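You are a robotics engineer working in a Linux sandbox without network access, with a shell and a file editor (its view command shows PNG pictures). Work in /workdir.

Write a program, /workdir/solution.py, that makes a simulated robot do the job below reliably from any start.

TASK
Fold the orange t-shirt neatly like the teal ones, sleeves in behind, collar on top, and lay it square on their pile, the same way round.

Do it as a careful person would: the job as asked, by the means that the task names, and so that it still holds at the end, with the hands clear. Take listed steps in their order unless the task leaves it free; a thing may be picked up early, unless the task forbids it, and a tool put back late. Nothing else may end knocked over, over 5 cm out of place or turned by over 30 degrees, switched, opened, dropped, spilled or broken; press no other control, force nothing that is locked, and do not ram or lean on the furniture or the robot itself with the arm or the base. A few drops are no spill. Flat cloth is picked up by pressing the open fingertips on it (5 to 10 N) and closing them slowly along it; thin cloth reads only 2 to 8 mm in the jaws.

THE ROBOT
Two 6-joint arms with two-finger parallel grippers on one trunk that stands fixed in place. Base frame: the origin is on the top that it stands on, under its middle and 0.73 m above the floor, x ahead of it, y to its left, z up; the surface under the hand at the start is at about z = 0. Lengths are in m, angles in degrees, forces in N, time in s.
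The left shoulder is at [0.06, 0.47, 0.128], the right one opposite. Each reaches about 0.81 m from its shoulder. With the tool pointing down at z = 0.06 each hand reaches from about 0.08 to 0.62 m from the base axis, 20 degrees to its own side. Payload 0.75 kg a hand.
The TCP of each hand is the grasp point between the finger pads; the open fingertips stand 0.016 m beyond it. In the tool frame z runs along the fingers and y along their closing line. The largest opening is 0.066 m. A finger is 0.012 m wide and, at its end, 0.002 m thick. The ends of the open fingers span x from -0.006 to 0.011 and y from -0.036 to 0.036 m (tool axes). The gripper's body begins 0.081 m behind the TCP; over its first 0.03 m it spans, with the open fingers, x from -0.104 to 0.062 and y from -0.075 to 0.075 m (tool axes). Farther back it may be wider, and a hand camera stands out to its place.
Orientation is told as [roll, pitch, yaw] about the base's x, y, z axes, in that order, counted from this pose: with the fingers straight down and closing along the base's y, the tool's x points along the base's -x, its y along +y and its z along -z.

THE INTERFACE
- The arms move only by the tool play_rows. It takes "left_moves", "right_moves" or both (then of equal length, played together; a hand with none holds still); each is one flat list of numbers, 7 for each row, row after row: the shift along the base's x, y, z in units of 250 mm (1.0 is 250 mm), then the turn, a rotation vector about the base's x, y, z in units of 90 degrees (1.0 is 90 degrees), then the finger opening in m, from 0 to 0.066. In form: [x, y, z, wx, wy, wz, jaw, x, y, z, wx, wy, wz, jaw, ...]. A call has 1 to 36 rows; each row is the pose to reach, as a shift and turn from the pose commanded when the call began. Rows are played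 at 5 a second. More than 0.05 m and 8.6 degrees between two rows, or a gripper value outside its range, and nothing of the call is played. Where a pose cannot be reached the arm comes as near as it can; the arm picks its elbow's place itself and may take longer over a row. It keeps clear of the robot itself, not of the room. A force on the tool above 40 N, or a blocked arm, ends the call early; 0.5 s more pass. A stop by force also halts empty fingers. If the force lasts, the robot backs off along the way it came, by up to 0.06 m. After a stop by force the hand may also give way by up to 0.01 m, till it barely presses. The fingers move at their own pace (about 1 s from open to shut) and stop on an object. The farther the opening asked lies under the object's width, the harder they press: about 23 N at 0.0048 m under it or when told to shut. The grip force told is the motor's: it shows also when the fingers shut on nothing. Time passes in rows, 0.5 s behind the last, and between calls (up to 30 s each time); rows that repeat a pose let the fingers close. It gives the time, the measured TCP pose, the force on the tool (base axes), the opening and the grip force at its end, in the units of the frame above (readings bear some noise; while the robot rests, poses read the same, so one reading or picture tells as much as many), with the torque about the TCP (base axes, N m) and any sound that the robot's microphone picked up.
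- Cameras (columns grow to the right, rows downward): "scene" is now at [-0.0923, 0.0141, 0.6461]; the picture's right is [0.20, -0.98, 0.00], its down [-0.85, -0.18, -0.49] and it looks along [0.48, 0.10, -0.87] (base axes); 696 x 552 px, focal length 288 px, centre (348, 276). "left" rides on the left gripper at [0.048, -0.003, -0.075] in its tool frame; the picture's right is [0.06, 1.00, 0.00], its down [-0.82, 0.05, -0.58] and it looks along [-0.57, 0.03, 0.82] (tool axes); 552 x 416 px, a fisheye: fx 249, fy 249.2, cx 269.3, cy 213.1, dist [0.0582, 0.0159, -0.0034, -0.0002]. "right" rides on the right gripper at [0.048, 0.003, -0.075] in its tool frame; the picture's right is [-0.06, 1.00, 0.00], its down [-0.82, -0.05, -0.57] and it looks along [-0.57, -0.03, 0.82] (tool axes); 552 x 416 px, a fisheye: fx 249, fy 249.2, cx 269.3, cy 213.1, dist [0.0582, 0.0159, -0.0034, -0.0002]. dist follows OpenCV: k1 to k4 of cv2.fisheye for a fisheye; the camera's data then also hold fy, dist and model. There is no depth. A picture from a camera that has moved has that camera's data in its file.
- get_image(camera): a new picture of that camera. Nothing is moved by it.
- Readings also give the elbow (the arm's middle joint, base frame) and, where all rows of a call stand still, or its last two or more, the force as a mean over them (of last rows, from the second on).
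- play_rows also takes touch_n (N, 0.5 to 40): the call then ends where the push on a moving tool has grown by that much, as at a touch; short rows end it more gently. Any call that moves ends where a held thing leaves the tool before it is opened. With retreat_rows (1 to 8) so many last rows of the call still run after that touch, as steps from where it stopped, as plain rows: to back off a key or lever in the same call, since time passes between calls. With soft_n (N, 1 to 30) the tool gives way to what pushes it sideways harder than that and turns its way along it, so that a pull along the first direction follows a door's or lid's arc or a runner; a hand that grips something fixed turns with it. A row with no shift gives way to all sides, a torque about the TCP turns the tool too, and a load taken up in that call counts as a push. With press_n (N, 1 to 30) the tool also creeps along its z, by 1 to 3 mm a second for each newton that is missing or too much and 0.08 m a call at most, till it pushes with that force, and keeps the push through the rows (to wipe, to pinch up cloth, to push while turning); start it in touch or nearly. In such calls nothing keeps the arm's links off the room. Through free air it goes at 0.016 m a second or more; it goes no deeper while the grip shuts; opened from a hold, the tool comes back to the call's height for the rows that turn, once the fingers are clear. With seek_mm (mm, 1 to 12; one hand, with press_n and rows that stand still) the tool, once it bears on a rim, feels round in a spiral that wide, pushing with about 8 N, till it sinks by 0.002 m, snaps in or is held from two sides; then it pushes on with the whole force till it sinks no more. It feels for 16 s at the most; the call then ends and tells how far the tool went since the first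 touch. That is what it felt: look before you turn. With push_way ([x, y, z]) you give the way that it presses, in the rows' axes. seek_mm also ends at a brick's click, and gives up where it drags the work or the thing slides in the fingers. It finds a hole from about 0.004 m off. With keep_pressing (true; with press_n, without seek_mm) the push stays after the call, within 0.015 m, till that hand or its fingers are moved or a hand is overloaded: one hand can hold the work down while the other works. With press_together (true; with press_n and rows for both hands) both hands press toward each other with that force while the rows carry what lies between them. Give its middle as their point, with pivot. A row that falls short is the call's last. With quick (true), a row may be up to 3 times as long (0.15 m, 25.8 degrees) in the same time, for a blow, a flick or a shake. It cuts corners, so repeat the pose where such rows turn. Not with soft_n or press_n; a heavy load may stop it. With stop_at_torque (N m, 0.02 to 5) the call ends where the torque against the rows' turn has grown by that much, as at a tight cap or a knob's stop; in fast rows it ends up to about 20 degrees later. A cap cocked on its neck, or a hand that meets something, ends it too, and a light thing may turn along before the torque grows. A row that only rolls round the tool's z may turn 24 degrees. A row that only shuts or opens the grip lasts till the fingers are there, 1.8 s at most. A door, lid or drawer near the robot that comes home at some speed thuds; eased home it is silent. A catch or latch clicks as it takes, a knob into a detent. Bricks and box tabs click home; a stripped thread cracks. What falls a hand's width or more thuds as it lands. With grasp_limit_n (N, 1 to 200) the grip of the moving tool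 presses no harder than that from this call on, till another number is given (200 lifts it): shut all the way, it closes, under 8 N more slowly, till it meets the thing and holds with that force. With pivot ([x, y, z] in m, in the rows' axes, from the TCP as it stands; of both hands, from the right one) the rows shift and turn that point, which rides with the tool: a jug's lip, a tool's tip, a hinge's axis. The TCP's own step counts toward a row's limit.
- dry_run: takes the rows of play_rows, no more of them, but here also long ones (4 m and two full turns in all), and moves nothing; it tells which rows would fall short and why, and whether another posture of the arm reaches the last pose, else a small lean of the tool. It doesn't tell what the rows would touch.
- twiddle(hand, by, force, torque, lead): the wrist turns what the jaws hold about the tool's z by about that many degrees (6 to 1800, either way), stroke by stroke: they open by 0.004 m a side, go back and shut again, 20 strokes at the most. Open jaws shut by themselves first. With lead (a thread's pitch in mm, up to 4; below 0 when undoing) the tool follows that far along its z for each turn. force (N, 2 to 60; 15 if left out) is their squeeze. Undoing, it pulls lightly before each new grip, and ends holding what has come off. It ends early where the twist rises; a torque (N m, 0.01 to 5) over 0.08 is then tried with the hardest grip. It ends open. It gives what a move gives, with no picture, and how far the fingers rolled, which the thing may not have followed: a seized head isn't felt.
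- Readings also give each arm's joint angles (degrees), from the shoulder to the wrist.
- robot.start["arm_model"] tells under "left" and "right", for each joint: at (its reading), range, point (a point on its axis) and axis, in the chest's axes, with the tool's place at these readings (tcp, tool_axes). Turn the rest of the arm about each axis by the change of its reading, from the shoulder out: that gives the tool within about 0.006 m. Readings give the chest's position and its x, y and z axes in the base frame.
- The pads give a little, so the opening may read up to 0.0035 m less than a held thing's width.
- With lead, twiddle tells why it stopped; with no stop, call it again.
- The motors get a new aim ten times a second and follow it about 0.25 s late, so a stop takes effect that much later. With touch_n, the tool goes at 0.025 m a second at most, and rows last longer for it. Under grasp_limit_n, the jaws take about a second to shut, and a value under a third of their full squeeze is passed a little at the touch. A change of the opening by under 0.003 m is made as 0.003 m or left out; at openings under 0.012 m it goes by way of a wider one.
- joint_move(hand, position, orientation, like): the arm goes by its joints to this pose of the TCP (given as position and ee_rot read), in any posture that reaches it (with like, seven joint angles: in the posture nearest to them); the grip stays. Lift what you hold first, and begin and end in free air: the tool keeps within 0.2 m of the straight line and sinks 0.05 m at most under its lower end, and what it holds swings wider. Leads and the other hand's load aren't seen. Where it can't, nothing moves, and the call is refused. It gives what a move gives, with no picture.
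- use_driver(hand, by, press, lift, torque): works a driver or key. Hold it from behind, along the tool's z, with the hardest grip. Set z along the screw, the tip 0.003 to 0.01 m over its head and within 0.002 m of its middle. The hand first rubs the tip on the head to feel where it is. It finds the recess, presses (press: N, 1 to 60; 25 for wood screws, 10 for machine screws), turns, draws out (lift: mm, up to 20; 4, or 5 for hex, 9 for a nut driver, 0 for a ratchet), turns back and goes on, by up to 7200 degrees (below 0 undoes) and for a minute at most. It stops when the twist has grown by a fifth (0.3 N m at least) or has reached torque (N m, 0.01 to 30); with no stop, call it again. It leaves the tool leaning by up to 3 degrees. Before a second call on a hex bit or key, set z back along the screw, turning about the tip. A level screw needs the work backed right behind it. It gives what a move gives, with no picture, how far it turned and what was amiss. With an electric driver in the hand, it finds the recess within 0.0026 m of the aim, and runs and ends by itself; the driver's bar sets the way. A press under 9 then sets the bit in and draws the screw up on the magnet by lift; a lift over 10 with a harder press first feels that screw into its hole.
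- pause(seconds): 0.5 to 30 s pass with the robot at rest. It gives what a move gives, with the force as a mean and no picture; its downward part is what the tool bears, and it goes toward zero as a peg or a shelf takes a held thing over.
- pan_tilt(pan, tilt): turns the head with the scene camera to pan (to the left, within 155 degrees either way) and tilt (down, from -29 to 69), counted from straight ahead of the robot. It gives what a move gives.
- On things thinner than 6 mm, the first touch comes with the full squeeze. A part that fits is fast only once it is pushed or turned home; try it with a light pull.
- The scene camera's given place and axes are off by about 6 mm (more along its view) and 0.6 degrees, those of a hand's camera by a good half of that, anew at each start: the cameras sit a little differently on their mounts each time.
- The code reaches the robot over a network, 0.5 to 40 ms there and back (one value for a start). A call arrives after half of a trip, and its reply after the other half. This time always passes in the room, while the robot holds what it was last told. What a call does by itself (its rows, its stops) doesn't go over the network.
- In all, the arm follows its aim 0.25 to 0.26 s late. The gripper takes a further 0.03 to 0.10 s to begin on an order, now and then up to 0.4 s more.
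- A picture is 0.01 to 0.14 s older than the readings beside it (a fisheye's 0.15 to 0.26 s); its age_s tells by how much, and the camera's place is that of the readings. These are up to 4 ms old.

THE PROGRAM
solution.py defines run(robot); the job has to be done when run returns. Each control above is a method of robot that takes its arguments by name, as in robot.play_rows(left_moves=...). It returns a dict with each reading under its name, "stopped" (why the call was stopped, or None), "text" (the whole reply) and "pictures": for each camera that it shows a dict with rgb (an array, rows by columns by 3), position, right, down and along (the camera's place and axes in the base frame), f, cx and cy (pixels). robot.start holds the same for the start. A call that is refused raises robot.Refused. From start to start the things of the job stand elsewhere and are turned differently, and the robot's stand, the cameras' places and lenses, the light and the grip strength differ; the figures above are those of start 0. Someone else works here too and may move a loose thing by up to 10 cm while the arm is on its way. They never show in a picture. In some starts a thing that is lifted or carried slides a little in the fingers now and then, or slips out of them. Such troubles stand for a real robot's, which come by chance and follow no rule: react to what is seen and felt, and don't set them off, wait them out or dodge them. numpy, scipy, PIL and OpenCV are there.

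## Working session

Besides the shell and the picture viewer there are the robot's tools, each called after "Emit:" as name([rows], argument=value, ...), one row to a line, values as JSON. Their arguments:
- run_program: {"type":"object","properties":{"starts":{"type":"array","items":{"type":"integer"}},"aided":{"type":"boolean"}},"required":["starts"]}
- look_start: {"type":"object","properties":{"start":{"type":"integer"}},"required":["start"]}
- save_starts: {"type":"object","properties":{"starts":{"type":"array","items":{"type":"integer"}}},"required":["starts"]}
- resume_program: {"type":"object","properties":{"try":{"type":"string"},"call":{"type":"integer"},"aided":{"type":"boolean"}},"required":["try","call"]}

Start 0 reads:
t: 0.0
left_position: [0.3346, 0.116, 0.2064]
left_ee_rot: [0.6, 0.5, 0.0]
left_ft_force: [0.2, -0.2, -0.3]
left_ft_torque: [0.04, -0.02, 0.0]
left_finger_gap: 0.066
left_grasp_force: 0.0
left_joint angles: [52.2, 18.3, 0.0, 69.4, 0.0, 93.1, 52.1]
left_elbow: [0.1529, 0.3508, 0.3941]
right_position: [0.3375, -0.1083, 0.2066]
right_ee_rot: [-0.6, 0.5, 0.0]
right_ft_force: [0.8, -0.2, -0.3]
right_ft_torque: [-0.03, -0.02, 0.01]
right_finger_gap: 0.066
right_grasp_force: 0.1
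right_joint angles: [52.5, 20.1, 0.0, 66.7, 0.1, 94.0, 52.5]
right_elbow: [0.157, -0.3442, 0.389]
chest position: [-0.0, -0.0001, 0.1281]
chest axes: [[1.0, 0.0, 0.0], [0.0, 1.0, 0.0], [0.0, 0.0, 1.0]]
head pan, tilt: [11.8, 60.3]
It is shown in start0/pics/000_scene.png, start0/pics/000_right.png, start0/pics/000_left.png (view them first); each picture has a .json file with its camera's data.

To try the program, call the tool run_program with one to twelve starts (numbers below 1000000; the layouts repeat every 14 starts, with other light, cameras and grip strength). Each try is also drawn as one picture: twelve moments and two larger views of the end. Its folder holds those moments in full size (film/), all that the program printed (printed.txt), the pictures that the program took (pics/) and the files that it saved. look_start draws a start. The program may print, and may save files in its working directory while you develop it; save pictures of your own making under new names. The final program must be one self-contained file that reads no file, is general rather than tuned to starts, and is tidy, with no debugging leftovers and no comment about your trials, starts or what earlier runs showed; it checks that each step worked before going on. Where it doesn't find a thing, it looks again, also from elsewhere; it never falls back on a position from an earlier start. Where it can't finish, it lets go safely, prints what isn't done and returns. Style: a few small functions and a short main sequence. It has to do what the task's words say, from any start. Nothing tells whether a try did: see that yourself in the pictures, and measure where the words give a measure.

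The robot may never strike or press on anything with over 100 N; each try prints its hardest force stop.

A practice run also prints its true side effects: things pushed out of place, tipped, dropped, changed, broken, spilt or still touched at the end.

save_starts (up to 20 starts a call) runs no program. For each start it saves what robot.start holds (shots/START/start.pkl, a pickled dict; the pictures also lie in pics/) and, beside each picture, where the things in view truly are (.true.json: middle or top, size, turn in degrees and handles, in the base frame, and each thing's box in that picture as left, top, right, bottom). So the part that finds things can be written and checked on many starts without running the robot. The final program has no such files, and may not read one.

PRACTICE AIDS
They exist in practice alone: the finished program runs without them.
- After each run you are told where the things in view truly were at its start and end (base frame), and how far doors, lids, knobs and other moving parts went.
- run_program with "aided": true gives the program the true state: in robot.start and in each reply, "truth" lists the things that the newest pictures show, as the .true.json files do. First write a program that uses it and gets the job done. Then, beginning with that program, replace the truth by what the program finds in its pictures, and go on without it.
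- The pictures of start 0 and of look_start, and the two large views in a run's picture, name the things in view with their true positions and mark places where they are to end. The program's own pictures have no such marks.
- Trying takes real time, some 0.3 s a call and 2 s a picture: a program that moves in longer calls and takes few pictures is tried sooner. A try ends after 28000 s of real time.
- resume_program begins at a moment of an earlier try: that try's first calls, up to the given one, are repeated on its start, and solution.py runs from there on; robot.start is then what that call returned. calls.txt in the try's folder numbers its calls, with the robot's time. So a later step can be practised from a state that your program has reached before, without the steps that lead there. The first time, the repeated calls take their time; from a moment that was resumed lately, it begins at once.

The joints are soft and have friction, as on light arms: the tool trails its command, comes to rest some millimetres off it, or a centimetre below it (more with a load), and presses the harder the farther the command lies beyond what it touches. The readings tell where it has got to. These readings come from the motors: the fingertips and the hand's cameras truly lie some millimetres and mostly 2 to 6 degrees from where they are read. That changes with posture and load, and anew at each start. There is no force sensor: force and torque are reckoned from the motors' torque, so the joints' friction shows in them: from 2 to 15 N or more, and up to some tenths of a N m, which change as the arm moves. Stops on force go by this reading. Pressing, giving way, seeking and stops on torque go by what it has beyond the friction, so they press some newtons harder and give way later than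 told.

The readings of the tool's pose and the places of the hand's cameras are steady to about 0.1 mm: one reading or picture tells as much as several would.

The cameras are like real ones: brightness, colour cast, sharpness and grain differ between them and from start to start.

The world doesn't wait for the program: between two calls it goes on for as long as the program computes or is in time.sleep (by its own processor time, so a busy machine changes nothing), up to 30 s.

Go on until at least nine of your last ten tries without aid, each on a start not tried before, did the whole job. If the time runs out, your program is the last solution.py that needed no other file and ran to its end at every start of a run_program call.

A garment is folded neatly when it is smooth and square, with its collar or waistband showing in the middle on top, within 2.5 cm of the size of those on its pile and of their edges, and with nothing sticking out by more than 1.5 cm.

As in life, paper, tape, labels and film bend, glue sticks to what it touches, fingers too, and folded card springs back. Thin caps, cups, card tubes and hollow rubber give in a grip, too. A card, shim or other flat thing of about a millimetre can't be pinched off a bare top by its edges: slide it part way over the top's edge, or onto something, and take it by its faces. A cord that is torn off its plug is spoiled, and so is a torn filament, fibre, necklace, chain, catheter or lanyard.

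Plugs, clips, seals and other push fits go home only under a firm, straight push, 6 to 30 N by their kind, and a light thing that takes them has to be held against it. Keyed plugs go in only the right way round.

```bash
cd /workdir; ls -laR . | head -60; cat start0/pics/*.json; nproc; free -g; python3 -V; pip list 2>/dev/null
```

```text
.:
total 16
drwxr-xr-x  4 agent agent 4096 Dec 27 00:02 .
drwxr-xr-x 22 root  root  4096 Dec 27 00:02 ..
drwxr-xr-x  2 agent agent 4096 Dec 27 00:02 pics
drwxr-xr-x  3 agent agent 4096 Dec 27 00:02 start0

./pics:
total 8
drwxr-xr-x 2 agent agent 4096 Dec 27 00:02 .
drwxr-xr-x 4 agent agent 4096 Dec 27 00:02 ..

./start0:
total 12
drwxr-xr-x 3 agent agent 4096 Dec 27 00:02 .
drwxr-xr-x 4 agent agent 4096 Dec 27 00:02 ..
drwxr-xr-x 2 agent agent 4096 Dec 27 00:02 pics

./start0/pics:
total 1428
drwxr-xr-x 2 agent agent   4096 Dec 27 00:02 .
drwxr-xr-x 3 agent agent   4096 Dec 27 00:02 ..
-rw-r--r-- 1 agent agent    275 Jan  1  1970 000_left.json
-rw-r--r-- 1 agent agent 375277 Jan  1  1970 000_left.png
-rw-r--r-- 1 agent agent    277 Jan  1  1970 000_right.json
-rw-r--r-- 1 agent agent 373828 Jan  1  1970 000_right.png
-rw-r--r-- 1 agent agent    196 Jan  1  1970 000_scene.json
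-rw-r--r-- 1 agent agent 687136 Jan  1  1970 000_scene.png
{"position": [0.2873, 0.1114, 0.2809], "right": [-0.0599, 0.9981, 0.0119], "down": [0.8219, 0.0425, 0.5682], "along": [0.5666, 0.0439, -0.8228], "f": 249.0, "cx": 269.3, "cy": 213.1, "fy": 249.2, "dist": [0.0582, 0.0159, -0.0034, -0.0002], "model": "fisheye", "age_s": 0.195}{"position": [0.2895, -0.1042, 0.2816], "right": [0.059, 0.9983, -0.0095], "down": [0.8222, -0.0432, 0.5675], "along": [0.5661, -0.0412, -0.8233], "f": 249.0, "cx": 269.3, "cy": 213.1, "fy": 249.2, "dist": [0.0582, 0.0159, -0.0034, -0.0002], "model": "fisheye", "age_s": 0.222}{"position": [-0.0923, 0.0141, 0.6461], "right": [0.204, -0.979, 0.0], "down": [-0.8507, -0.1773, -0.4948], "along": [0.4844, 0.1009, -0.869], "f": 288.3, "cx": 348.0, "cy": 276.0, "age_s": 0.022}2
               total        used        free      shared  buff/cache   available
Mem:               3           0           3           0           0           3
Swap:              0           0           0
Python 3.13.15
```

View /workdir/start0/pics/000_scene.png

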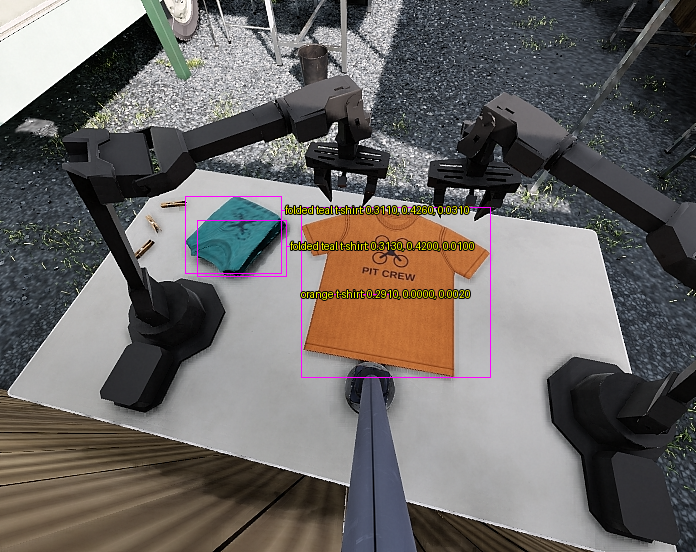

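View /workdir/start0/pics/000_right.png

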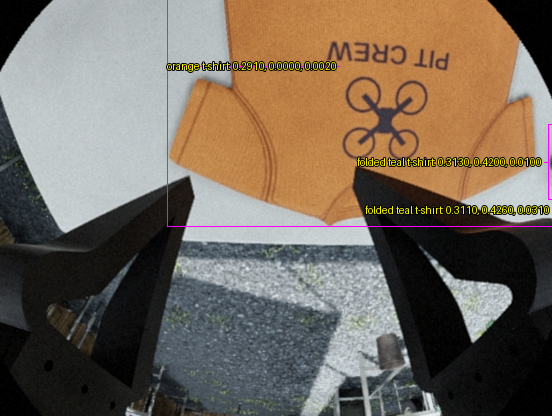

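View /workdir/start0/pics/000_left.png

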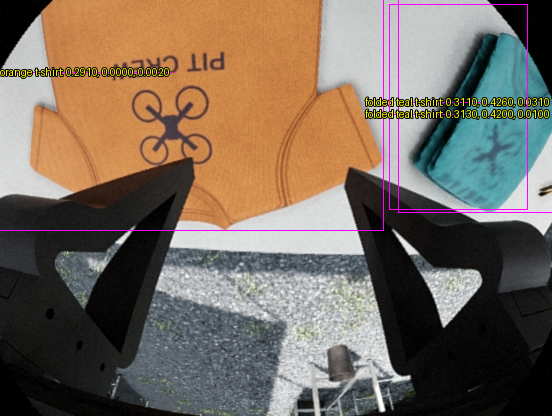

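Emit:
save_starts(starts=[0,1,2,3,4,5,6,7,8,9,10,11,12,13])

```text
shots/0: start.pkl, pics/000_scene.true.json, pics/000_right.true.json, pics/000_left.true.json
shots/1: start.pkl, pics/000_scene.true.json, pics/000_right.true.json, pics/000_left.true.json
shots/2: start.pkl, pics/000_scene.true.json, pics/000_right.true.json, pics/000_left.true.json
shots/3: start.pkl, pics/000_scene.true.json, pics/000_right.true.json, pics/000_left.true.json
shots/4: start.pkl, pics/000_scene.true.json, pics/000_right.true.json, pics/000_left.true.json
shots/5: start.pkl, pics/000_scene.true.json, pics/000_right.true.json, pics/000_left.true.json
shots/6: start.pkl, pics/000_scene.true.json, pics/000_right.true.json, pics/000_left.true.json
shots/7: start.pkl, pics/000_scene.true.json, pics/000_right.true.json, pics/000_left.true.json
shots/8: start.pkl, pics/000_scene.true.json, pics/000_right.true.json, pics/000_left.true.json
shots/9: start.pkl, pics/000_scene.true.json, pics/000_right.true.json, pics/000_left.true.json
shots/10: start.pkl, pics/000_scene.true.json, pics/000_right.true.json, pics/000_left.true.json
shots/11: start.pkl, pics/000_scene.true.json, pics/000_right.true.json, pics/000_left.true.json
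shots/12: start.pkl, pics/000_scene.true.json, pics/000_right.true.json, pics/000_left.true.json
shots/13: start.pkl, pics/000_scene.true.json, pics/000_right.true.json, pics/000_left.true.json
```

```bash
cd /workdir; ls shots/0 shots/0/pics; cat shots/0/pics/000_scene.true.json; echo; python3 -c "
import pickle,pprint
s=pickle.load(open('shots/0/start.pkl','rb'))
for k,v in s.items():
    if k=='pictures':
        for c,p in v.items(): print(c,{a:(b.shape if a=='rgb' else b) for a,b in p.items()})
    else: print(k); pprint.pprint(v,width=200)
"
python3 -c "
import json
for i in range(14):
    d=json.load(open(f'shots/{i}/pics/000_scene.true.json'))
    print(i)
    for t in (d if isinstance(d,list) else d['things']): print('  ',t)
"
python3 -c "
import cv2,numpy as np
ims=[cv2.imread(f'shots/{i}/pics/000_scene.png') for i in range(14)]
for k in range(0,14,4):
    g=ims[k:k+4]
    while len(g)<4:g.append(np.zeros_like(ims[0]))
    cv2.imwrite(f'/tmp/m{k//4}.png',np.vstack([np.hstack(g[:2]),np.hstack(g[2:])]))
import scipy;print(cv2.__version__,scipy.__version__,np.__version__)
"
```

```text
shots/0:
pics
start.pkl

shots/0/pics:
000_left.json
000_left.png
000_left.true.json
000_right.json
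000_right.png
000_right.true.json
000_scene.json
000_scene.png
000_scene.true.json
{"time_s": 0.0, "things": [{"name": "orange t-shirt", "centre": [0.291, 0.0, 0.002], "corners": [[0.397, 0.256, 0.003], [0.054, 0.159, 0.002], [0.065, -0.174, 0.002], [0.415, -0.248, 0.003]], "top_z": 0.008, "own_corners": [[0.054, 0.159, 0.002], [0.065, -0.174, 0.002], [0.415, -0.248, 0.003], [0.397, 0.256, 0.003]], "lies_open": 1.0, "neck": [0.494, 0.007, 0.002], "box": [301, 207, 490, 377]}, {"name": "folded teal t-shirt", "centre": [0.311, 0.426, 0.031], "size": [0.189, 0.229, 0.021], "yaw": 71.0, "tilt": 0, "foot_top_z": [0.021, 0.042], "box": [185, 196, 281, 273]}, {"name": "folded teal t-shirt", "centre": [0.313, 0.42, 0.01], "size": [0.189, 0.229, 0.021], "yaw": 69.0, "tilt": 0, "foot_top_z": [-0.002, 0.022], "box": [197, 220, 286, 276]}]}
stopped
None
text
('t: 0.0\n'
 'left_position: [0.3346, 0.116, 0.2064]\n'
 'left_ee_rot: [0.6, 0.5, 0.0]\n'
 'left_ft_force: [0.2, -0.2, -0.3]\n'
 'left_ft_torque: [0.04, -0.02, 0.0]\n'
 'left_finger_gap: 0.066\n'
 'left_grasp_force: 0.0\n'
 'left_joint angles: [52.2, 18.3, 0.0, 69.4, 0.0, 93.1, 52.1]\n'
 'left_elbow: [0.1529, 0.3508, 0.3941]\n'
 'right_position: [0.3375, -0.1083, 0.2066]\n'
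 'right_ee_rot: [-0.6, 0.5, 0.0]\n'
 'right_ft_force: [0.8, -0.2, -0.3]\n'
 'right_ft_torque: [-0.03, -0.02, 0.01]\n'
 'right_finger_gap: 0.066\n'
 'right_grasp_force: 0.1\n'
 'right_joint angles: [52.5, 20.1, 0.0, 66.7, 0.1, 94.0, 52.5]\n'
 'right_elbow: [0.157, -0.3442, 0.389]\n'
 'chest position: [-0.0, -0.0001, 0.1281]\n'
 'chest axes: [[1.0, 0.0, 0.0], [0.0, 1.0, 0.0], [0.0, 0.0, 1.0]]\n'
 'head pan, tilt: [11.8, 60.3]')
t
0.0
left_position
[0.3346, 0.116, 0.2064]
left_ee_rot
[0.6, 0.5, 0.0]
left_ft_force
[0.2, -0.2, -0.3]
left_ft_torque
[0.04, -0.02, 0.0]
left_finger_gap
0.066
left_grasp_force
0.0
left_joint angles
[52.2, 18.3, 0.0, 69.4, 0.0, 93.1, 52.1]
left_elbow
[0.1529, 0.3508, 0.3941]
right_position
[0.3375, -0.1083, 0.2066]
right_ee_rot
[-0.6, 0.5, 0.0]
right_ft_force
[0.8, -0.2, -0.3]
right_ft_torque
[-0.03, -0.02, 0.01]
right_finger_gap
0.066
right_grasp_force
0.1
right_joint angles
[52.5, 20.1, 0.0, 66.7, 0.1, 94.0, 52.5]
right_elbow
[0.157, -0.3442, 0.389]
chest position
[-0.0, -0.0001, 0.1281]
chest axes
[[1.0, 0.0, 0.0], [0.0, 1.0, 0.0], [0.0, 0.0, 1.0]]
head pan, tilt
[11.8, 60.3]
scene {'position': array([-0.0923,  0.0141,  0.6461]), 'right': array([ 0.204, -0.979,  0.   ]), 'down': array([-0.8507, -0.1773, -0.4948]), 'along': array([ 0.4844,  0.1009, -0.869 ]), 'f': 288.3, 'cx': 348.0, 'cy': 276.0, 'age_s': 0.022, 'rgb': (552, 696, 3)}
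right {'position': array([ 0.2895, -0.1042,  0.2816]), 'right': array([ 0.059 ,  0.9983, -0.0095]), 'down': array([ 0.8222, -0.0432,  0.5675]), 'along': array([ 0.5661, -0.0412, -0.8233]), 'f': 249.0, 'cx': 269.3, 'cy': 213.1, 'fy': 249.2, 'dist': array([ 0.0582,  0.0159, -0.0034, -0.0002]), 'model': 'fisheye', 'age_s': 0.222, 'rgb': (416, 552, 3)}
left {'position': array([0.2873, 0.1114, 0.2809]), 'right': array([-0.0599,  0.9981,  0.0119]), 'down': array([0.8219, 0.0425, 0.5682]), 'along': array([ 0.5666,  0.0439, -0.8228]), 'f': 249.0, 'cx': 269.3, 'cy': 213.1, 'fy': 249.2, 'dist': array([ 0.0582,  0.0159, -0.0034, -0.0002]), 'model': 'fisheye', 'age_s': 0.195, 'rgb': (416, 552, 3)}
arm_model
{'left': {'at': [52.16, 18.34, 0.0, 69.35, 0.05, 93.1, 52.09],
          'axis': [[0.0, 0.0, -1.0], [0.7898, 0.6134, 0.0], [0.0, 0.0, 0.0], [0.7898, 0.6134, 0.0], [-0.6129, 0.7891, -0.0402], [0.7898, 0.6134, -0.0008], [0.0091, -0.0104, 0.9999]],
          'point': [[0.06, 0.47, -0.048], [0.06, 0.47, 0.0], [0.06, 0.47, 0.0], [0.1526, 0.3508, 0.2661], [0.2752, 0.193, 0.2741], [0.3365, 0.1141, 0.2781], [0.3355, 0.1152, 0.1734]],
          'range': [[-175.0, 175.0], [-104.0, 70.0], [0.0, 0.0], [2.0, 178.0], [-175.0, 175.0], [-105.0, 126.0], [-175.0, 175.0]],
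          'slides': [False, False, False, False, False, False, False],
          'tcp': [0.3347, 0.1161, 0.0784],
          'tool_axes': [[-1.0, 0.0005, 0.0083], [0.0006, 0.9999, 0.0104], [-0.0083, 0.0104, -0.9999]]},
 'right': {'at': [52.51, 20.07, 0.0, 66.71, 0.08, 94.02, 52.46],
           'axis': [[0.0, 0.0, 1.0], [-0.7934, 0.6087, 0.0], [0.0, 0.0, 0.0], [-0.7934, 0.6087, 0.0], [0.6077, 0.7922, 0.0562], [-0.7935, 0.6086, 0.0015], [-0.0096, -0.0102, -0.9999]],
           'point': [[0.06, -0.47, -0.048], [0.06, -0.47, 0.0], [0.06, -0.47, 0.0], [0.1567, -0.344, 0.2614], [0.2782, -0.1855, 0.2726], [0.339, -0.1063, 0.2783], [0.338, -0.1074, 0.1735]],
           'range': [[-175.0, 175.0], [-104.0, 70.0], [0.0, 0.0], [2.0, 178.0], [-175.0, 175.0], [-105.0, 126.0], [-175.0, 175.0]],
           'slides': [False, False, False, False, False, False, False],
           'tcp': [0.3372, -0.1083, 0.0785],
           'tool_axes': [[-1.0, -0.0001, 0.0088], [-0.0002, 0.9999, -0.0102], [-0.0088, -0.0102, -0.9999]]}}
0
   {'name': 'orange t-shirt', 'centre': [0.291, 0.0, 0.002], 'corners': [[0.397, 0.256, 0.003], [0.054, 0.159, 0.002], [0.065, -0.174, 0.002], [0.415, -0.248, 0.003]], 'top_z': 0.008, 'own_corners': [[0.054, 0.159, 0.002], [0.065, -0.174, 0.002], [0.415, -0.248, 0.003], [0.397, 0.256, 0.003]], 'lies_open': 1.0, 'neck': [0.494, 0.007, 0.002], 'box': [301, 207, 490, 377]}
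   {'name': 'folded teal t-shirt', 'centre': [0.311, 0.426, 0.031], 'size': [0.189, 0.229, 0.021], 'yaw': 71.0, 'tilt': 0, 'foot_top_z': [0.021, 0.042], 'box': [185, 196, 281, 273]}
   {'name': 'folded teal t-shirt', 'centre': [0.313, 0.42, 0.01], 'size': [0.189, 0.229, 0.021], 'yaw': 69.0, 'tilt': 0, 'foot_top_z': [-0.002, 0.022], 'box': [197, 220, 286, 276]}
1
   {'name': 'orange t-shirt', 'centre': [0.291, 0.0, 0.002], 'corners': [[0.397, 0.256, 0.003], [0.054, 0.159, 0.002], [0.065, -0.174, 0.002], [0.415, -0.248, 0.003]], 'top_z': 0.008, 'own_corners': [[0.054, 0.159, 0.002], [0.065, -0.174, 0.002], [0.415, -0.248, 0.003], [0.397, 0.256, 0.003]], 'lies_open': 1.0, 'neck': [0.494, 0.007, 0.002], 'box': [280, 236, 448, 383]}
   {'name': 'folded teal t-shirt', 'centre': [0.305, 0.4, 0.031], 'size': [0.189, 0.229, 0.021], 'yaw': 111.0, 'tilt': 0, 'foot_top_z': [0.021, 0.042], 'box': [190, 240, 259, 311]}
   {'name': 'folded teal t-shirt', 'centre': [0.307, 0.396, 0.01], 'size': [0.189, 0.229, 0.021], 'yaw': 108.0, 'tilt': 0, 'foot_top_z': [-0.002, 0.022], 'box': [200, 243, 261, 311]}
2
   {'name': 'orange t-shirt', 'centre': [0.291, 0.0, 0.002], 'corners': [[0.397, 0.256, 0.003], [0.054, 0.159, 0.002], [0.065, -0.174, 0.002], [0.415, -0.248, 0.003]], 'top_z': 0.008, 'own_corners': [[0.054, 0.159, 0.002], [0.065, -0.174, 0.002], [0.415, -0.248, 0.003], [0.397, 0.256, 0.003]], 'lies_open': 1.0, 'neck': [0.494, 0.007, 0.002], 'box': [200, 205, 411, 396]}
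   {'name': 'folded teal t-shirt', 'centre': [0.283, 0.381, 0.031], 'size': [0.189, 0.229, 0.021], 'yaw': 84.0, 'tilt': 0, 'foot_top_z': [0.021, 0.042], 'box': [74, 253, 184, 349]}
   {'name': 'folded teal t-shirt', 'centre': [0.285, 0.383, 0.01], 'size': [0.189, 0.229, 0.021], 'yaw': 81.0, 'tilt': 0, 'foot_top_z': [-0.002, 0.022], 'box': [100, 257, 192, 348]}
3
   {'name': 'orange t-shirt', 'centre': [0.291, 0.0, 0.002], 'corners': [[0.397, 0.256, 0.003], [0.054, 0.159, 0.002], [0.065, -0.174, 0.002], [0.415, -0.248, 0.003]], 'top_z': 0.008, 'own_corners': [[0.054, 0.159, 0.002], [0.065, -0.174, 0.002], [0.415, -0.248, 0.003], [0.397, 0.256, 0.003]], 'lies_open': 1.0, 'neck': [0.494, 0.007, 0.002], 'box': [291, 200, 508, 397]}
   {'name': 'folded teal t-shirt', 'centre': [0.388, 0.432, 0.031], 'size': [0.189, 0.229, 0.021], 'yaw': 97.0, 'tilt': 0, 'foot_top_z': [0.021, 0.042], 'box': [176, 171, 265, 243]}
   {'name': 'folded teal t-shirt', 'centre': [0.388, 0.424, 0.01], 'size': [0.189, 0.229, 0.021], 'yaw': 94.0, 'tilt': 0, 'foot_top_z': [-0.002, 0.022], 'box': [182, 179, 271, 246]}
4
   {'name': 'orange t-shirt', 'centre': [0.291, -0.1, 0.002], 'corners': [[0.397, 0.156, 0.003], [0.054, 0.059, 0.002], [0.065, -0.274, 0.002], [0.415, -0.348, 0.003]], 'top_z': 0.008, 'own_corners': [[0.054, 0.059, 0.002], [0.065, -0.274, 0.002], [0.415, -0.348, 0.003], [0.397, 0.156, 0.003]], 'lies_open': 1.0, 'neck': [0.494, -0.093, 0.002], 'box': [187, 145, 436, 352]}
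   {'name': 'folded teal t-shirt', 'centre': [0.268, 0.3, 0.031], 'size': [0.189, 0.229, 0.021], 'yaw': 113.0, 'tilt': 0, 'foot_top_z': [0.021, 0.042], 'box': [54, 229, 184, 356]}
   {'name': 'folded teal t-shirt', 'centre': [0.271, 0.298, 0.01], 'size': [0.189, 0.229, 0.021], 'yaw': 110.0, 'tilt': 0, 'foot_top_z': [-0.002, 0.022], 'box': [106, 230, 189, 353]}
5
   {'name': 'orange t-shirt', 'centre': [0.291, 0.0, 0.002], 'corners': [[0.397, 0.256, 0.003], [0.054, 0.159, 0.002], [0.065, -0.174, 0.002], [0.415, -0.248, 0.003]], 'top_z': 0.008, 'own_corners': [[0.054, 0.159, 0.002], [0.065, -0.174, 0.002], [0.415, -0.248, 0.003], [0.397, 0.256, 0.003]], 'lies_open': 1.0, 'neck': [0.494, 0.007, 0.002], 'box': [242, 233, 450, 414]}
   {'name': 'folded teal t-shirt', 'centre': [0.33, 0.392, 0.031], 'size': [0.189, 0.229, 0.021], 'yaw': 101.0, 'tilt': 0, 'foot_top_z': [0.021, 0.042], 'box': [131, 244, 218, 332]}
   {'name': 'folded teal t-shirt', 'centre': [0.331, 0.382, 0.01], 'size': [0.189, 0.229, 0.021], 'yaw': 99.0, 'tilt': 0, 'foot_top_z': [-0.002, 0.022], 'box': [139, 248, 224, 332]}
6
   {'name': 'orange t-shirt', 'centre': [0.291, 0.0, 0.002], 'corners': [[0.397, 0.256, 0.003], [0.054, 0.159, 0.002], [0.065, -0.174, 0.002], [0.415, -0.248, 0.003]], 'top_z': 0.008, 'own_corners': [[0.054, 0.159, 0.002], [0.065, -0.174, 0.002], [0.415, -0.248, 0.003], [0.397, 0.256, 0.003]], 'lies_open': 1.0, 'neck': [0.494, 0.007, 0.002], 'box': [204, 193, 398, 363]}
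   {'name': 'folded teal t-shirt', 'centre': [0.298, 0.426, 0.031], 'size': [0.189, 0.229, 0.021], 'yaw': 104.0, 'tilt': 0, 'foot_top_z': [0.021, 0.042], 'box': [85, 241, 175, 338]}
   {'name': 'folded teal t-shirt', 'centre': [0.299, 0.417, 0.01], 'size': [0.189, 0.229, 0.021], 'yaw': 101.0, 'tilt': 0, 'foot_top_z': [-0.002, 0.022], 'box': [107, 243, 181, 336]}
7
   {'name': 'orange t-shirt', 'centre': [0.291, 0.0, 0.002], 'corners': [[0.397, 0.256, 0.003], [0.054, 0.159, 0.002], [0.065, -0.174, 0.002], [0.415, -0.248, 0.003]], 'top_z': 0.008, 'own_corners': [[0.054, 0.159, 0.002], [0.065, -0.174, 0.002], [0.415, -0.248, 0.003], [0.397, 0.256, 0.003]], 'lies_open': 1.0, 'neck': [0.494, 0.007, 0.002], 'box': [296, 217, 483, 388]}
   {'name': 'folded teal t-shirt', 'centre': [0.286, 0.418, 0.031], 'size': [0.189, 0.229, 0.021], 'yaw': 90.0, 'tilt': 0, 'foot_top_z': [0.021, 0.042], 'box': [180, 217, 269, 291]}
   {'name': 'folded teal t-shirt', 'centre': [0.287, 0.416, 0.01], 'size': [0.189, 0.229, 0.021], 'yaw': 88.0, 'tilt': 0, 'foot_top_z': [-0.002, 0.022], 'box': [196, 228, 274, 294]}
8
   {'name': 'orange t-shirt', 'centre': [0.291, 0.0, 0.002], 'corners': [[0.397, 0.256, 0.003], [0.054, 0.159, 0.002], [0.065, -0.174, 0.002], [0.415, -0.248, 0.003]], 'top_z': 0.008, 'own_corners': [[0.054, 0.159, 0.002], [0.065, -0.174, 0.002], [0.415, -0.248, 0.003], [0.397, 0.256, 0.003]], 'lies_open': 1.0, 'neck': [0.494, 0.007, 0.002], 'box': [282, 141, 513, 341]}
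   {'name': 'folded teal t-shirt', 'centre': [0.354, 0.435, 0.031], 'size': [0.189, 0.229, 0.021], 'yaw': 86.0, 'tilt': 0, 'foot_top_z': [0.021, 0.042], 'box': [148, 121, 252, 208]}
   {'name': 'folded teal t-shirt', 'centre': [0.355, 0.435, 0.01], 'size': [0.189, 0.229, 0.021], 'yaw': 84.0, 'tilt': 0, 'foot_top_z': [-0.002, 0.022], 'box': [167, 137, 259, 212]}
9
   {'name': 'orange t-shirt', 'centre': [0.291, 0.0, 0.002], 'corners': [[0.397, 0.256, 0.003], [0.054, 0.159, 0.002], [0.065, -0.174, 0.002], [0.415, -0.248, 0.003]], 'top_z': 0.008, 'own_corners': [[0.054, 0.159, 0.002], [0.065, -0.174, 0.002], [0.415, -0.248, 0.003], [0.397, 0.256, 0.003]], 'lies_open': 1.0, 'neck': [0.494, 0.007, 0.002], 'box': [273, 206, 473, 377]}
   {'name': 'folded teal t-shirt', 'centre': [0.312, 0.388, 0.031], 'size': [0.189, 0.229, 0.021], 'yaw': 84.0, 'tilt': 0, 'foot_top_z': [0.021, 0.042], 'box': [163, 210, 260, 290]}
   {'name': 'folded teal t-shirt', 'centre': [0.314, 0.391, 0.01], 'size': [0.189, 0.229, 0.021], 'yaw': 81.0, 'tilt': 0, 'foot_top_z': [-0.002, 0.022], 'box': [180, 223, 266, 293]}
10
   {'name': 'orange t-shirt', 'centre': [0.291, 0.0, 0.002], 'corners': [[0.397, 0.256, 0.003], [0.054, 0.159, 0.002], [0.065, -0.174, 0.002], [0.415, -0.248, 0.003]], 'top_z': 0.008, 'own_corners': [[0.054, 0.159, 0.002], [0.065, -0.174, 0.002], [0.415, -0.248, 0.003], [0.397, 0.256, 0.003]], 'lies_open': 1.0, 'neck': [0.494, 0.007, 0.002], 'box': [300, 244, 477, 407]}
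   {'name': 'folded teal t-shirt', 'centre': [0.342, 0.417, 0.031], 'size': [0.189, 0.229, 0.021], 'yaw': 98.0, 'tilt': 0, 'foot_top_z': [0.021, 0.042], 'box': [203, 234, 278, 295]}
   {'name': 'folded teal t-shirt', 'centre': [0.342, 0.409, 0.01], 'size': [0.189, 0.229, 0.021], 'yaw': 95.0, 'tilt': 0, 'foot_top_z': [-0.002, 0.022], 'box': [218, 240, 283, 298]}
11
   {'name': 'orange t-shirt', 'centre': [0.291, 0.0, 0.002], 'corners': [[0.397, 0.256, 0.003], [0.054, 0.159, 0.002], [0.065, -0.174, 0.002], [0.415, -0.248, 0.003]], 'top_z': 0.008, 'own_corners': [[0.054, 0.159, 0.002], [0.065, -0.174, 0.002], [0.415, -0.248, 0.003], [0.397, 0.256, 0.003]], 'lies_open': 1.0, 'neck': [0.494, 0.007, 0.002], 'box': [301, 188, 493, 359]}
   {'name': 'folded teal t-shirt', 'centre': [0.365, 0.432, 0.031], 'size': [0.189, 0.229, 0.021], 'yaw': 73.0, 'tilt': 0, 'foot_top_z': [0.021, 0.042], 'box': [193, 160, 286, 233]}
   {'name': 'folded teal t-shirt', 'centre': [0.366, 0.427, 0.01], 'size': [0.189, 0.229, 0.021], 'yaw': 70.0, 'tilt': 0, 'foot_top_z': [-0.002, 0.022], 'box': [204, 184, 290, 237]}
12
   {'name': 'orange t-shirt', 'centre': [0.291, 0.0, 0.002], 'corners': [[0.397, 0.256, 0.003], [0.054, 0.159, 0.002], [0.065, -0.174, 0.002], [0.415, -0.248, 0.003]], 'top_z': 0.008, 'own_corners': [[0.054, 0.159, 0.002], [0.065, -0.174, 0.002], [0.415, -0.248, 0.003], [0.397, 0.256, 0.003]], 'lies_open': 1.0, 'neck': [0.494, 0.007, 0.002], 'box': [206, 201, 431, 399]}
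   {'name': 'folded teal t-shirt', 'centre': [0.311, 0.4, 0.031], 'size': [0.189, 0.229, 0.021], 'yaw': 72.0, 'tilt': 0, 'foot_top_z': [0.021, 0.042], 'box': [62, 228, 188, 330]}
   {'name': 'folded teal t-shirt', 'centre': [0.313, 0.395, 0.01], 'size': [0.189, 0.229, 0.021], 'yaw': 70.0, 'tilt': 0, 'foot_top_z': [-0.002, 0.022], 'box': [84, 244, 196, 332]}
13
   {'name': 'orange t-shirt', 'centre': [0.291, 0.0, 0.002], 'corners': [[0.397, 0.256, 0.003], [0.054, 0.159, 0.002], [0.065, -0.174, 0.002], [0.415, -0.248, 0.003]], 'top_z': 0.008, 'own_corners': [[0.054, 0.159, 0.002], [0.065, -0.174, 0.002], [0.415, -0.248, 0.003], [0.397, 0.256, 0.003]], 'lies_open': 1.0, 'neck': [0.494, 0.007, 0.002], 'box': [222, 200, 423, 378]}
   {'name': 'folded teal t-shirt', 'centre': [0.356, 0.444, 0.031], 'size': [0.189, 0.229, 0.021], 'yaw': 73.0, 'tilt': 0, 'foot_top_z': [0.021, 0.042], 'box': [84, 219, 191, 304]}
   {'name': 'folded teal t-shirt', 'centre': [0.358, 0.44, 0.01], 'size': [0.189, 0.229, 0.021], 'yaw': 70.0, 'tilt': 0, 'foot_top_z': [-0.002, 0.022], 'box': [103, 230, 198, 306]}
4.12.0 1.16.1 2.3.5
```

View /tmp/m0.png

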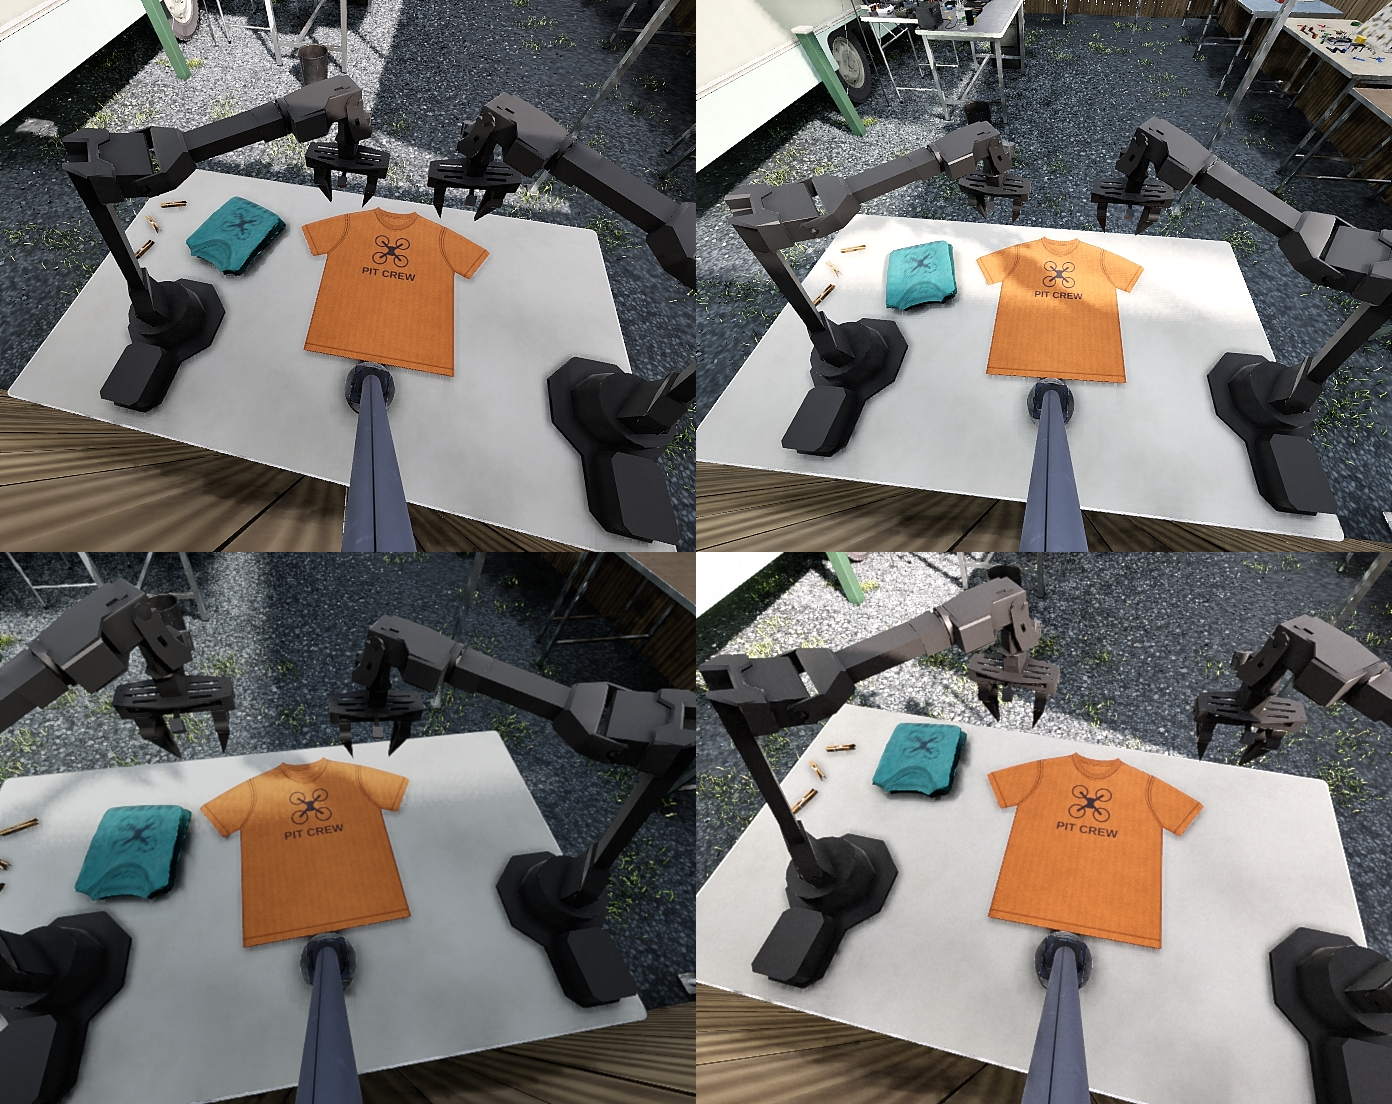

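View /tmp/m1.png

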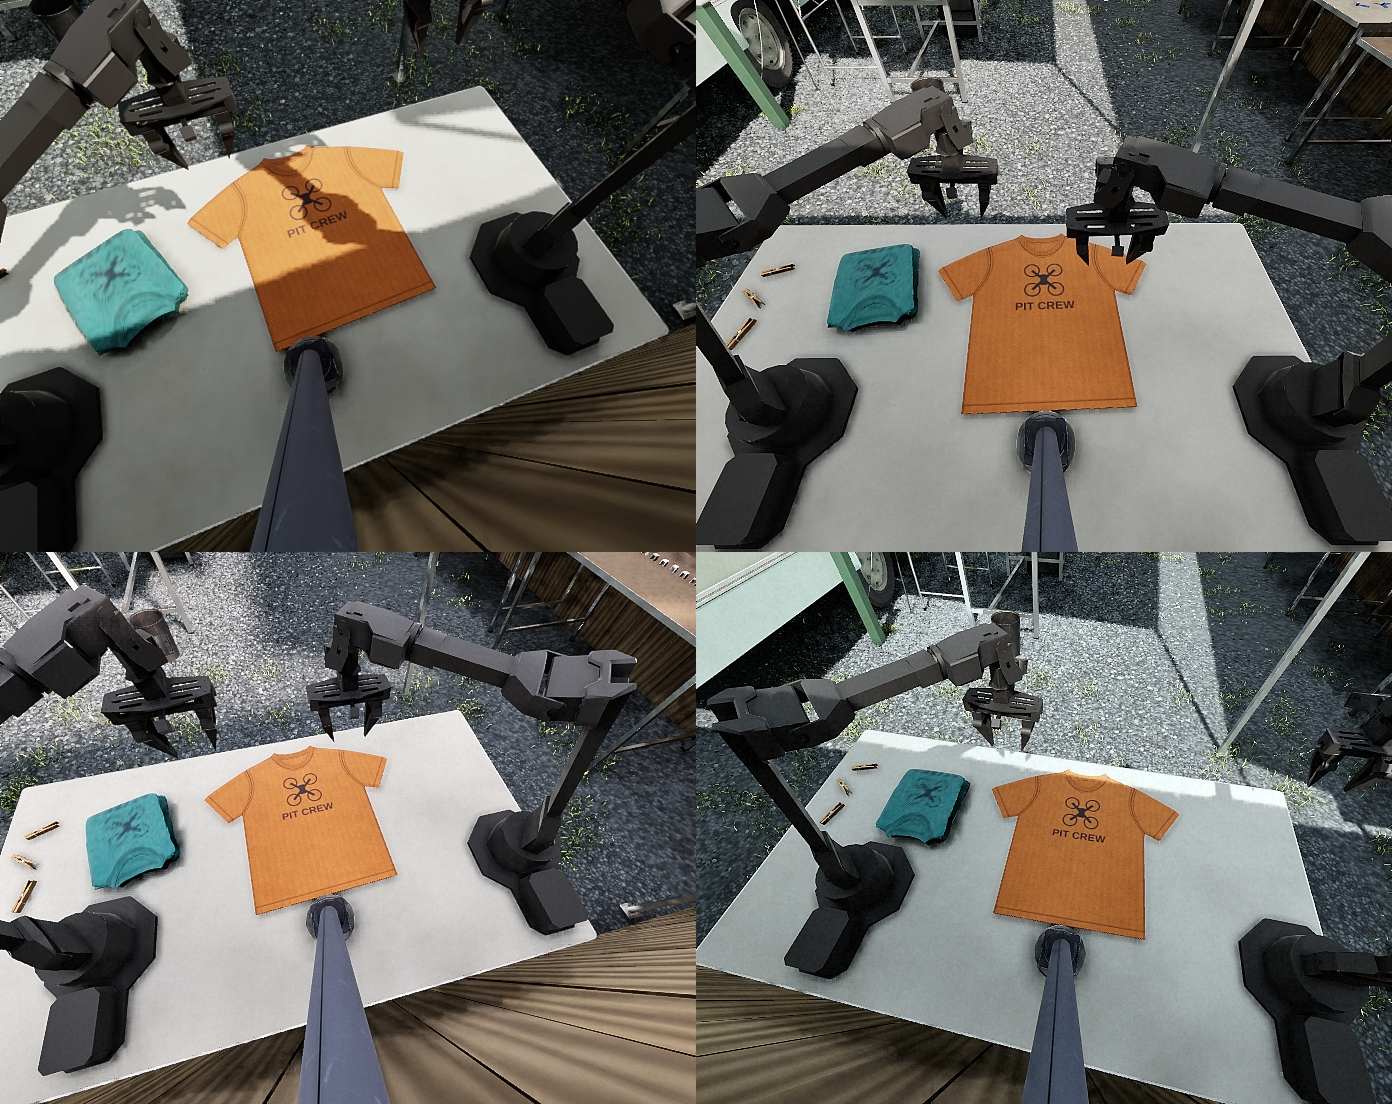

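View /tmp/m2.png

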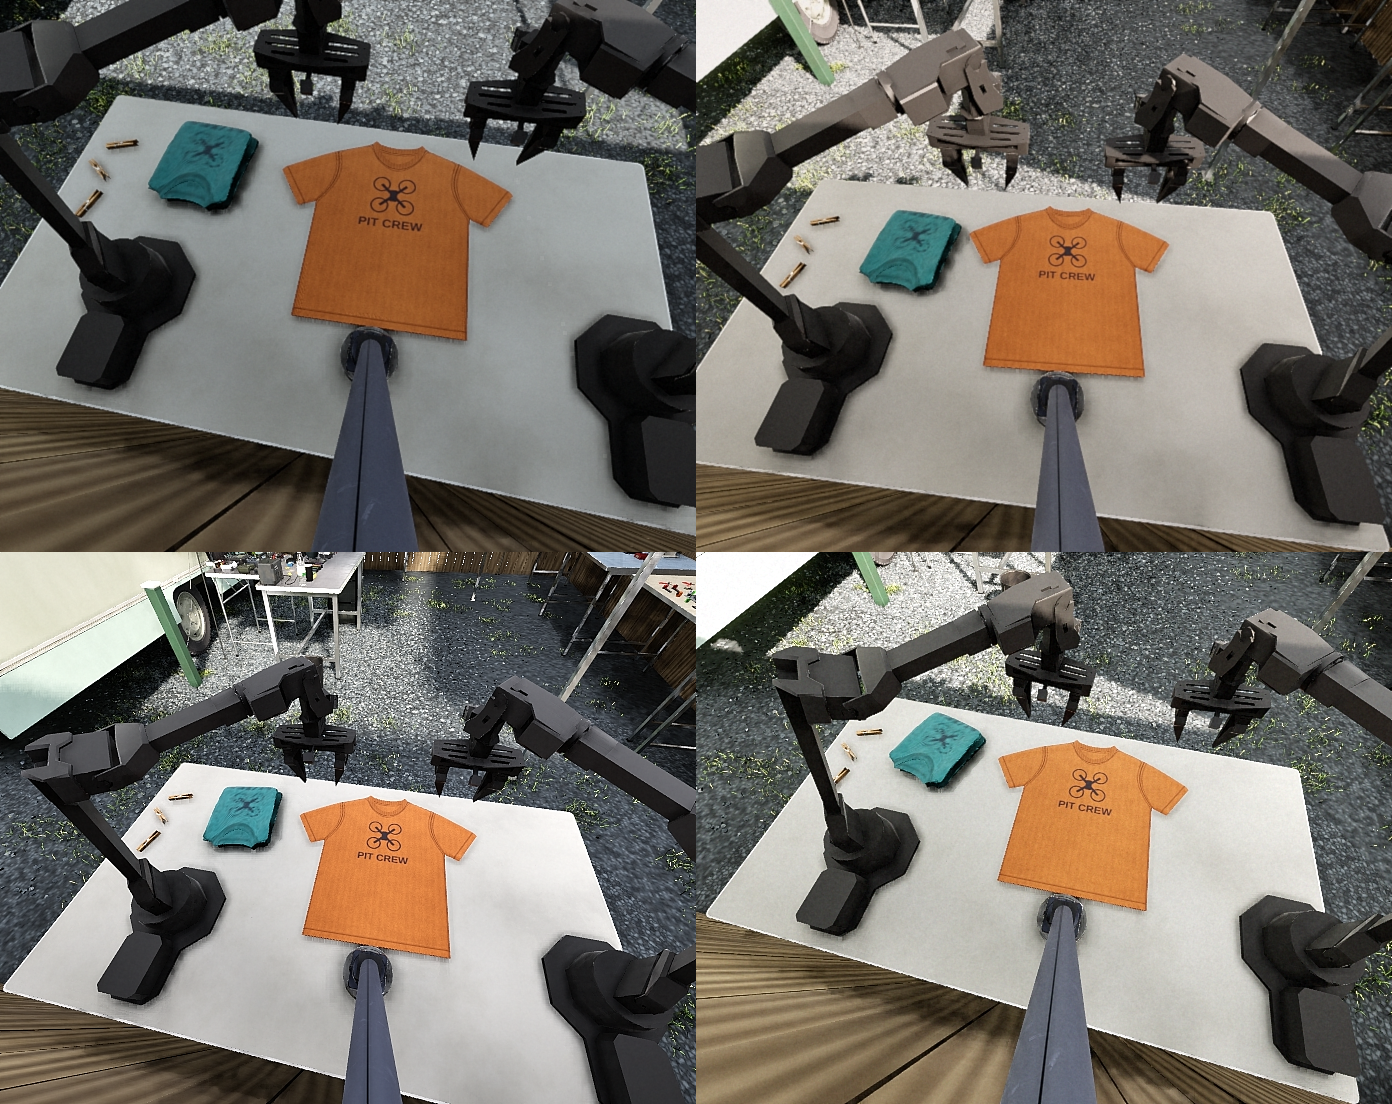

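View /tmp/m3.png

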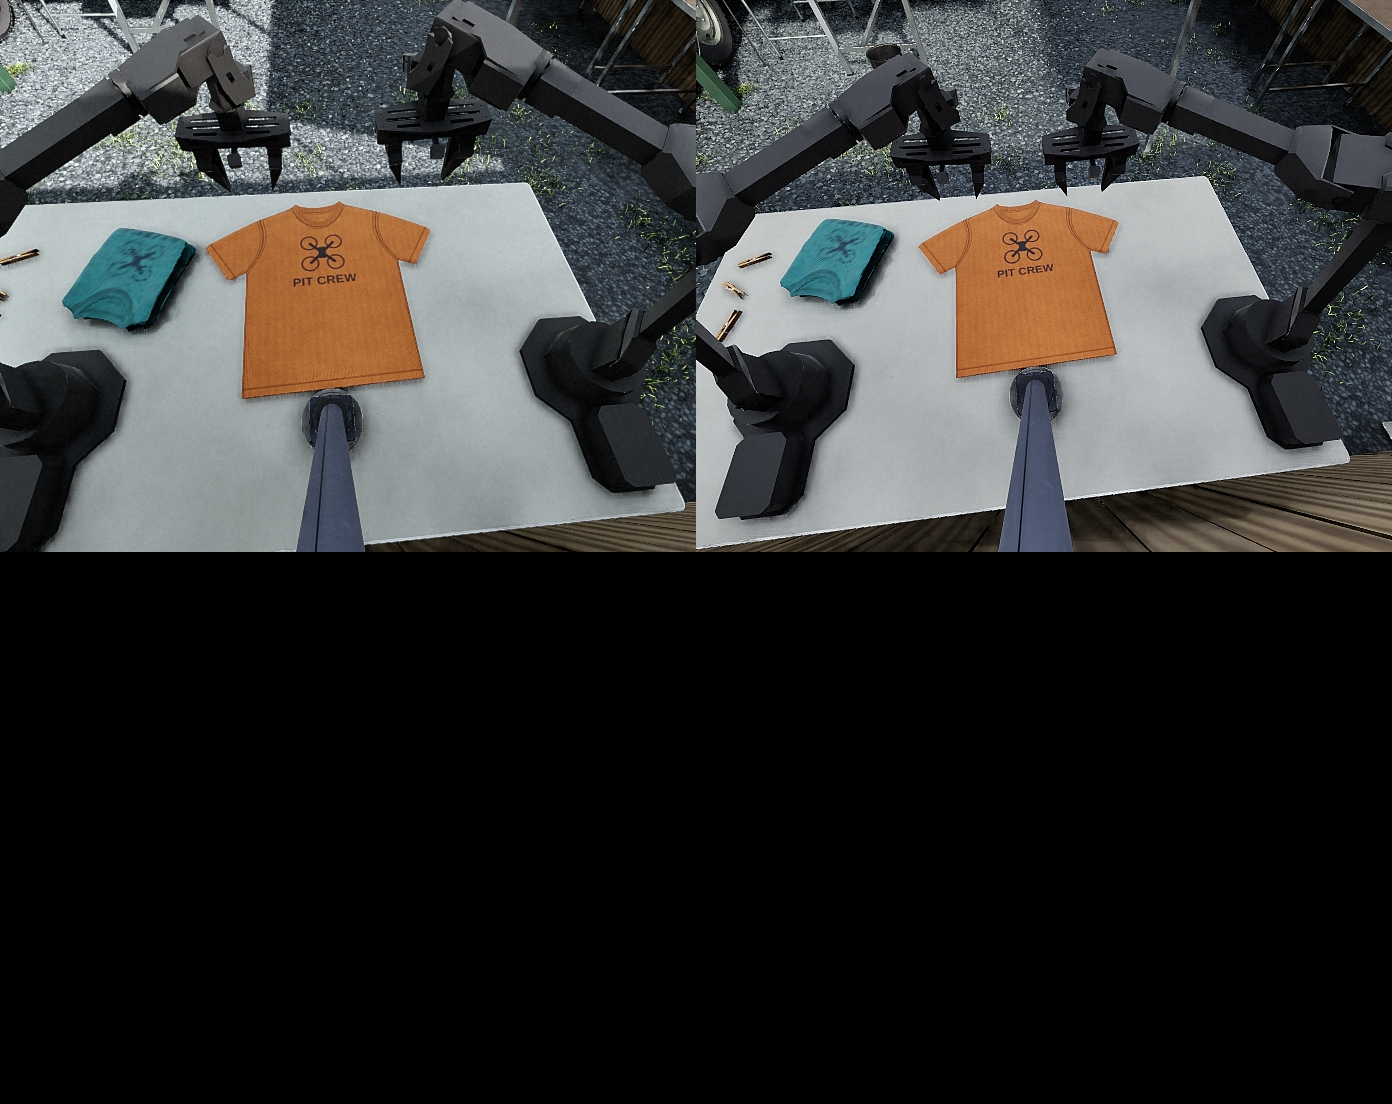

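```bash
cd /workdir; cat > /tmp/top.py <<'E'
import cv2,numpy as np,pickle,sys
def project(p,P):
    d=P-p['position']
    x,y,z=d@p['right'],d@p['down'],d@p['along']
    if p.get('model')=='fisheye':
        r=np.hypot(x,y)+1e-9;th=np.arctan2(r,z);k=p['dist']
        td=th*(1+k[0]*th**2+k[1]*th**4+k[2]*th**6+k[3]*th**8)
        return p['cx']+p['f']*td*x/r,p['cy']+p['fy']*td*y/r
    return p['cx']+p['f']*x/z,p['cy']+p['f']*y/z
def top(p,x0,x1,y0,y1,z,res=0.001):
    xs=np.arange(x1,x0,-res);ys=np.arange(y1,y0,-res)
    X,Y=np.meshgrid(xs,ys,indexing='ij')
    u,v=project(p,np.stack([X,Y,np.full_like(X,z)],-1))
    return cv2.remap(p['rgb'],u.astype('f4'),v.astype('f4'),cv2.INTER_CUBIC)
E
python3 -c "
import sys;sys.path.insert(0,'/tmp')
from top import *
import json
ims=[]
for i in [2,4,5,6,8,12]:
    s=pickle.load(open(f'shots/{i}/start.pkl','rb'))
    c=json.load(open(f'shots/{i}/pics/000_scene.true.json'))['things'][1]['centre']
    ims.append(top(s['pictures']['scene'],c[0]-.17,c[0]+.1699,c[1]-.17,c[1]+.1699,0.04,0.0007)[:480,:480,::-1])
cv2.imwrite('/tmp/a.png',np.vstack([np.hstack(ims[:3]),np.hstack(ims[3:])]))
s=pickle.load(open(f'shots/8/start.pkl','rb'))
cv2.imwrite('/tmp/b.png',top(s['pictures']['scene'],-.2,.7,-.7,.8,0.002)[:,:,::-1])
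"
```

```text
(no output)
```

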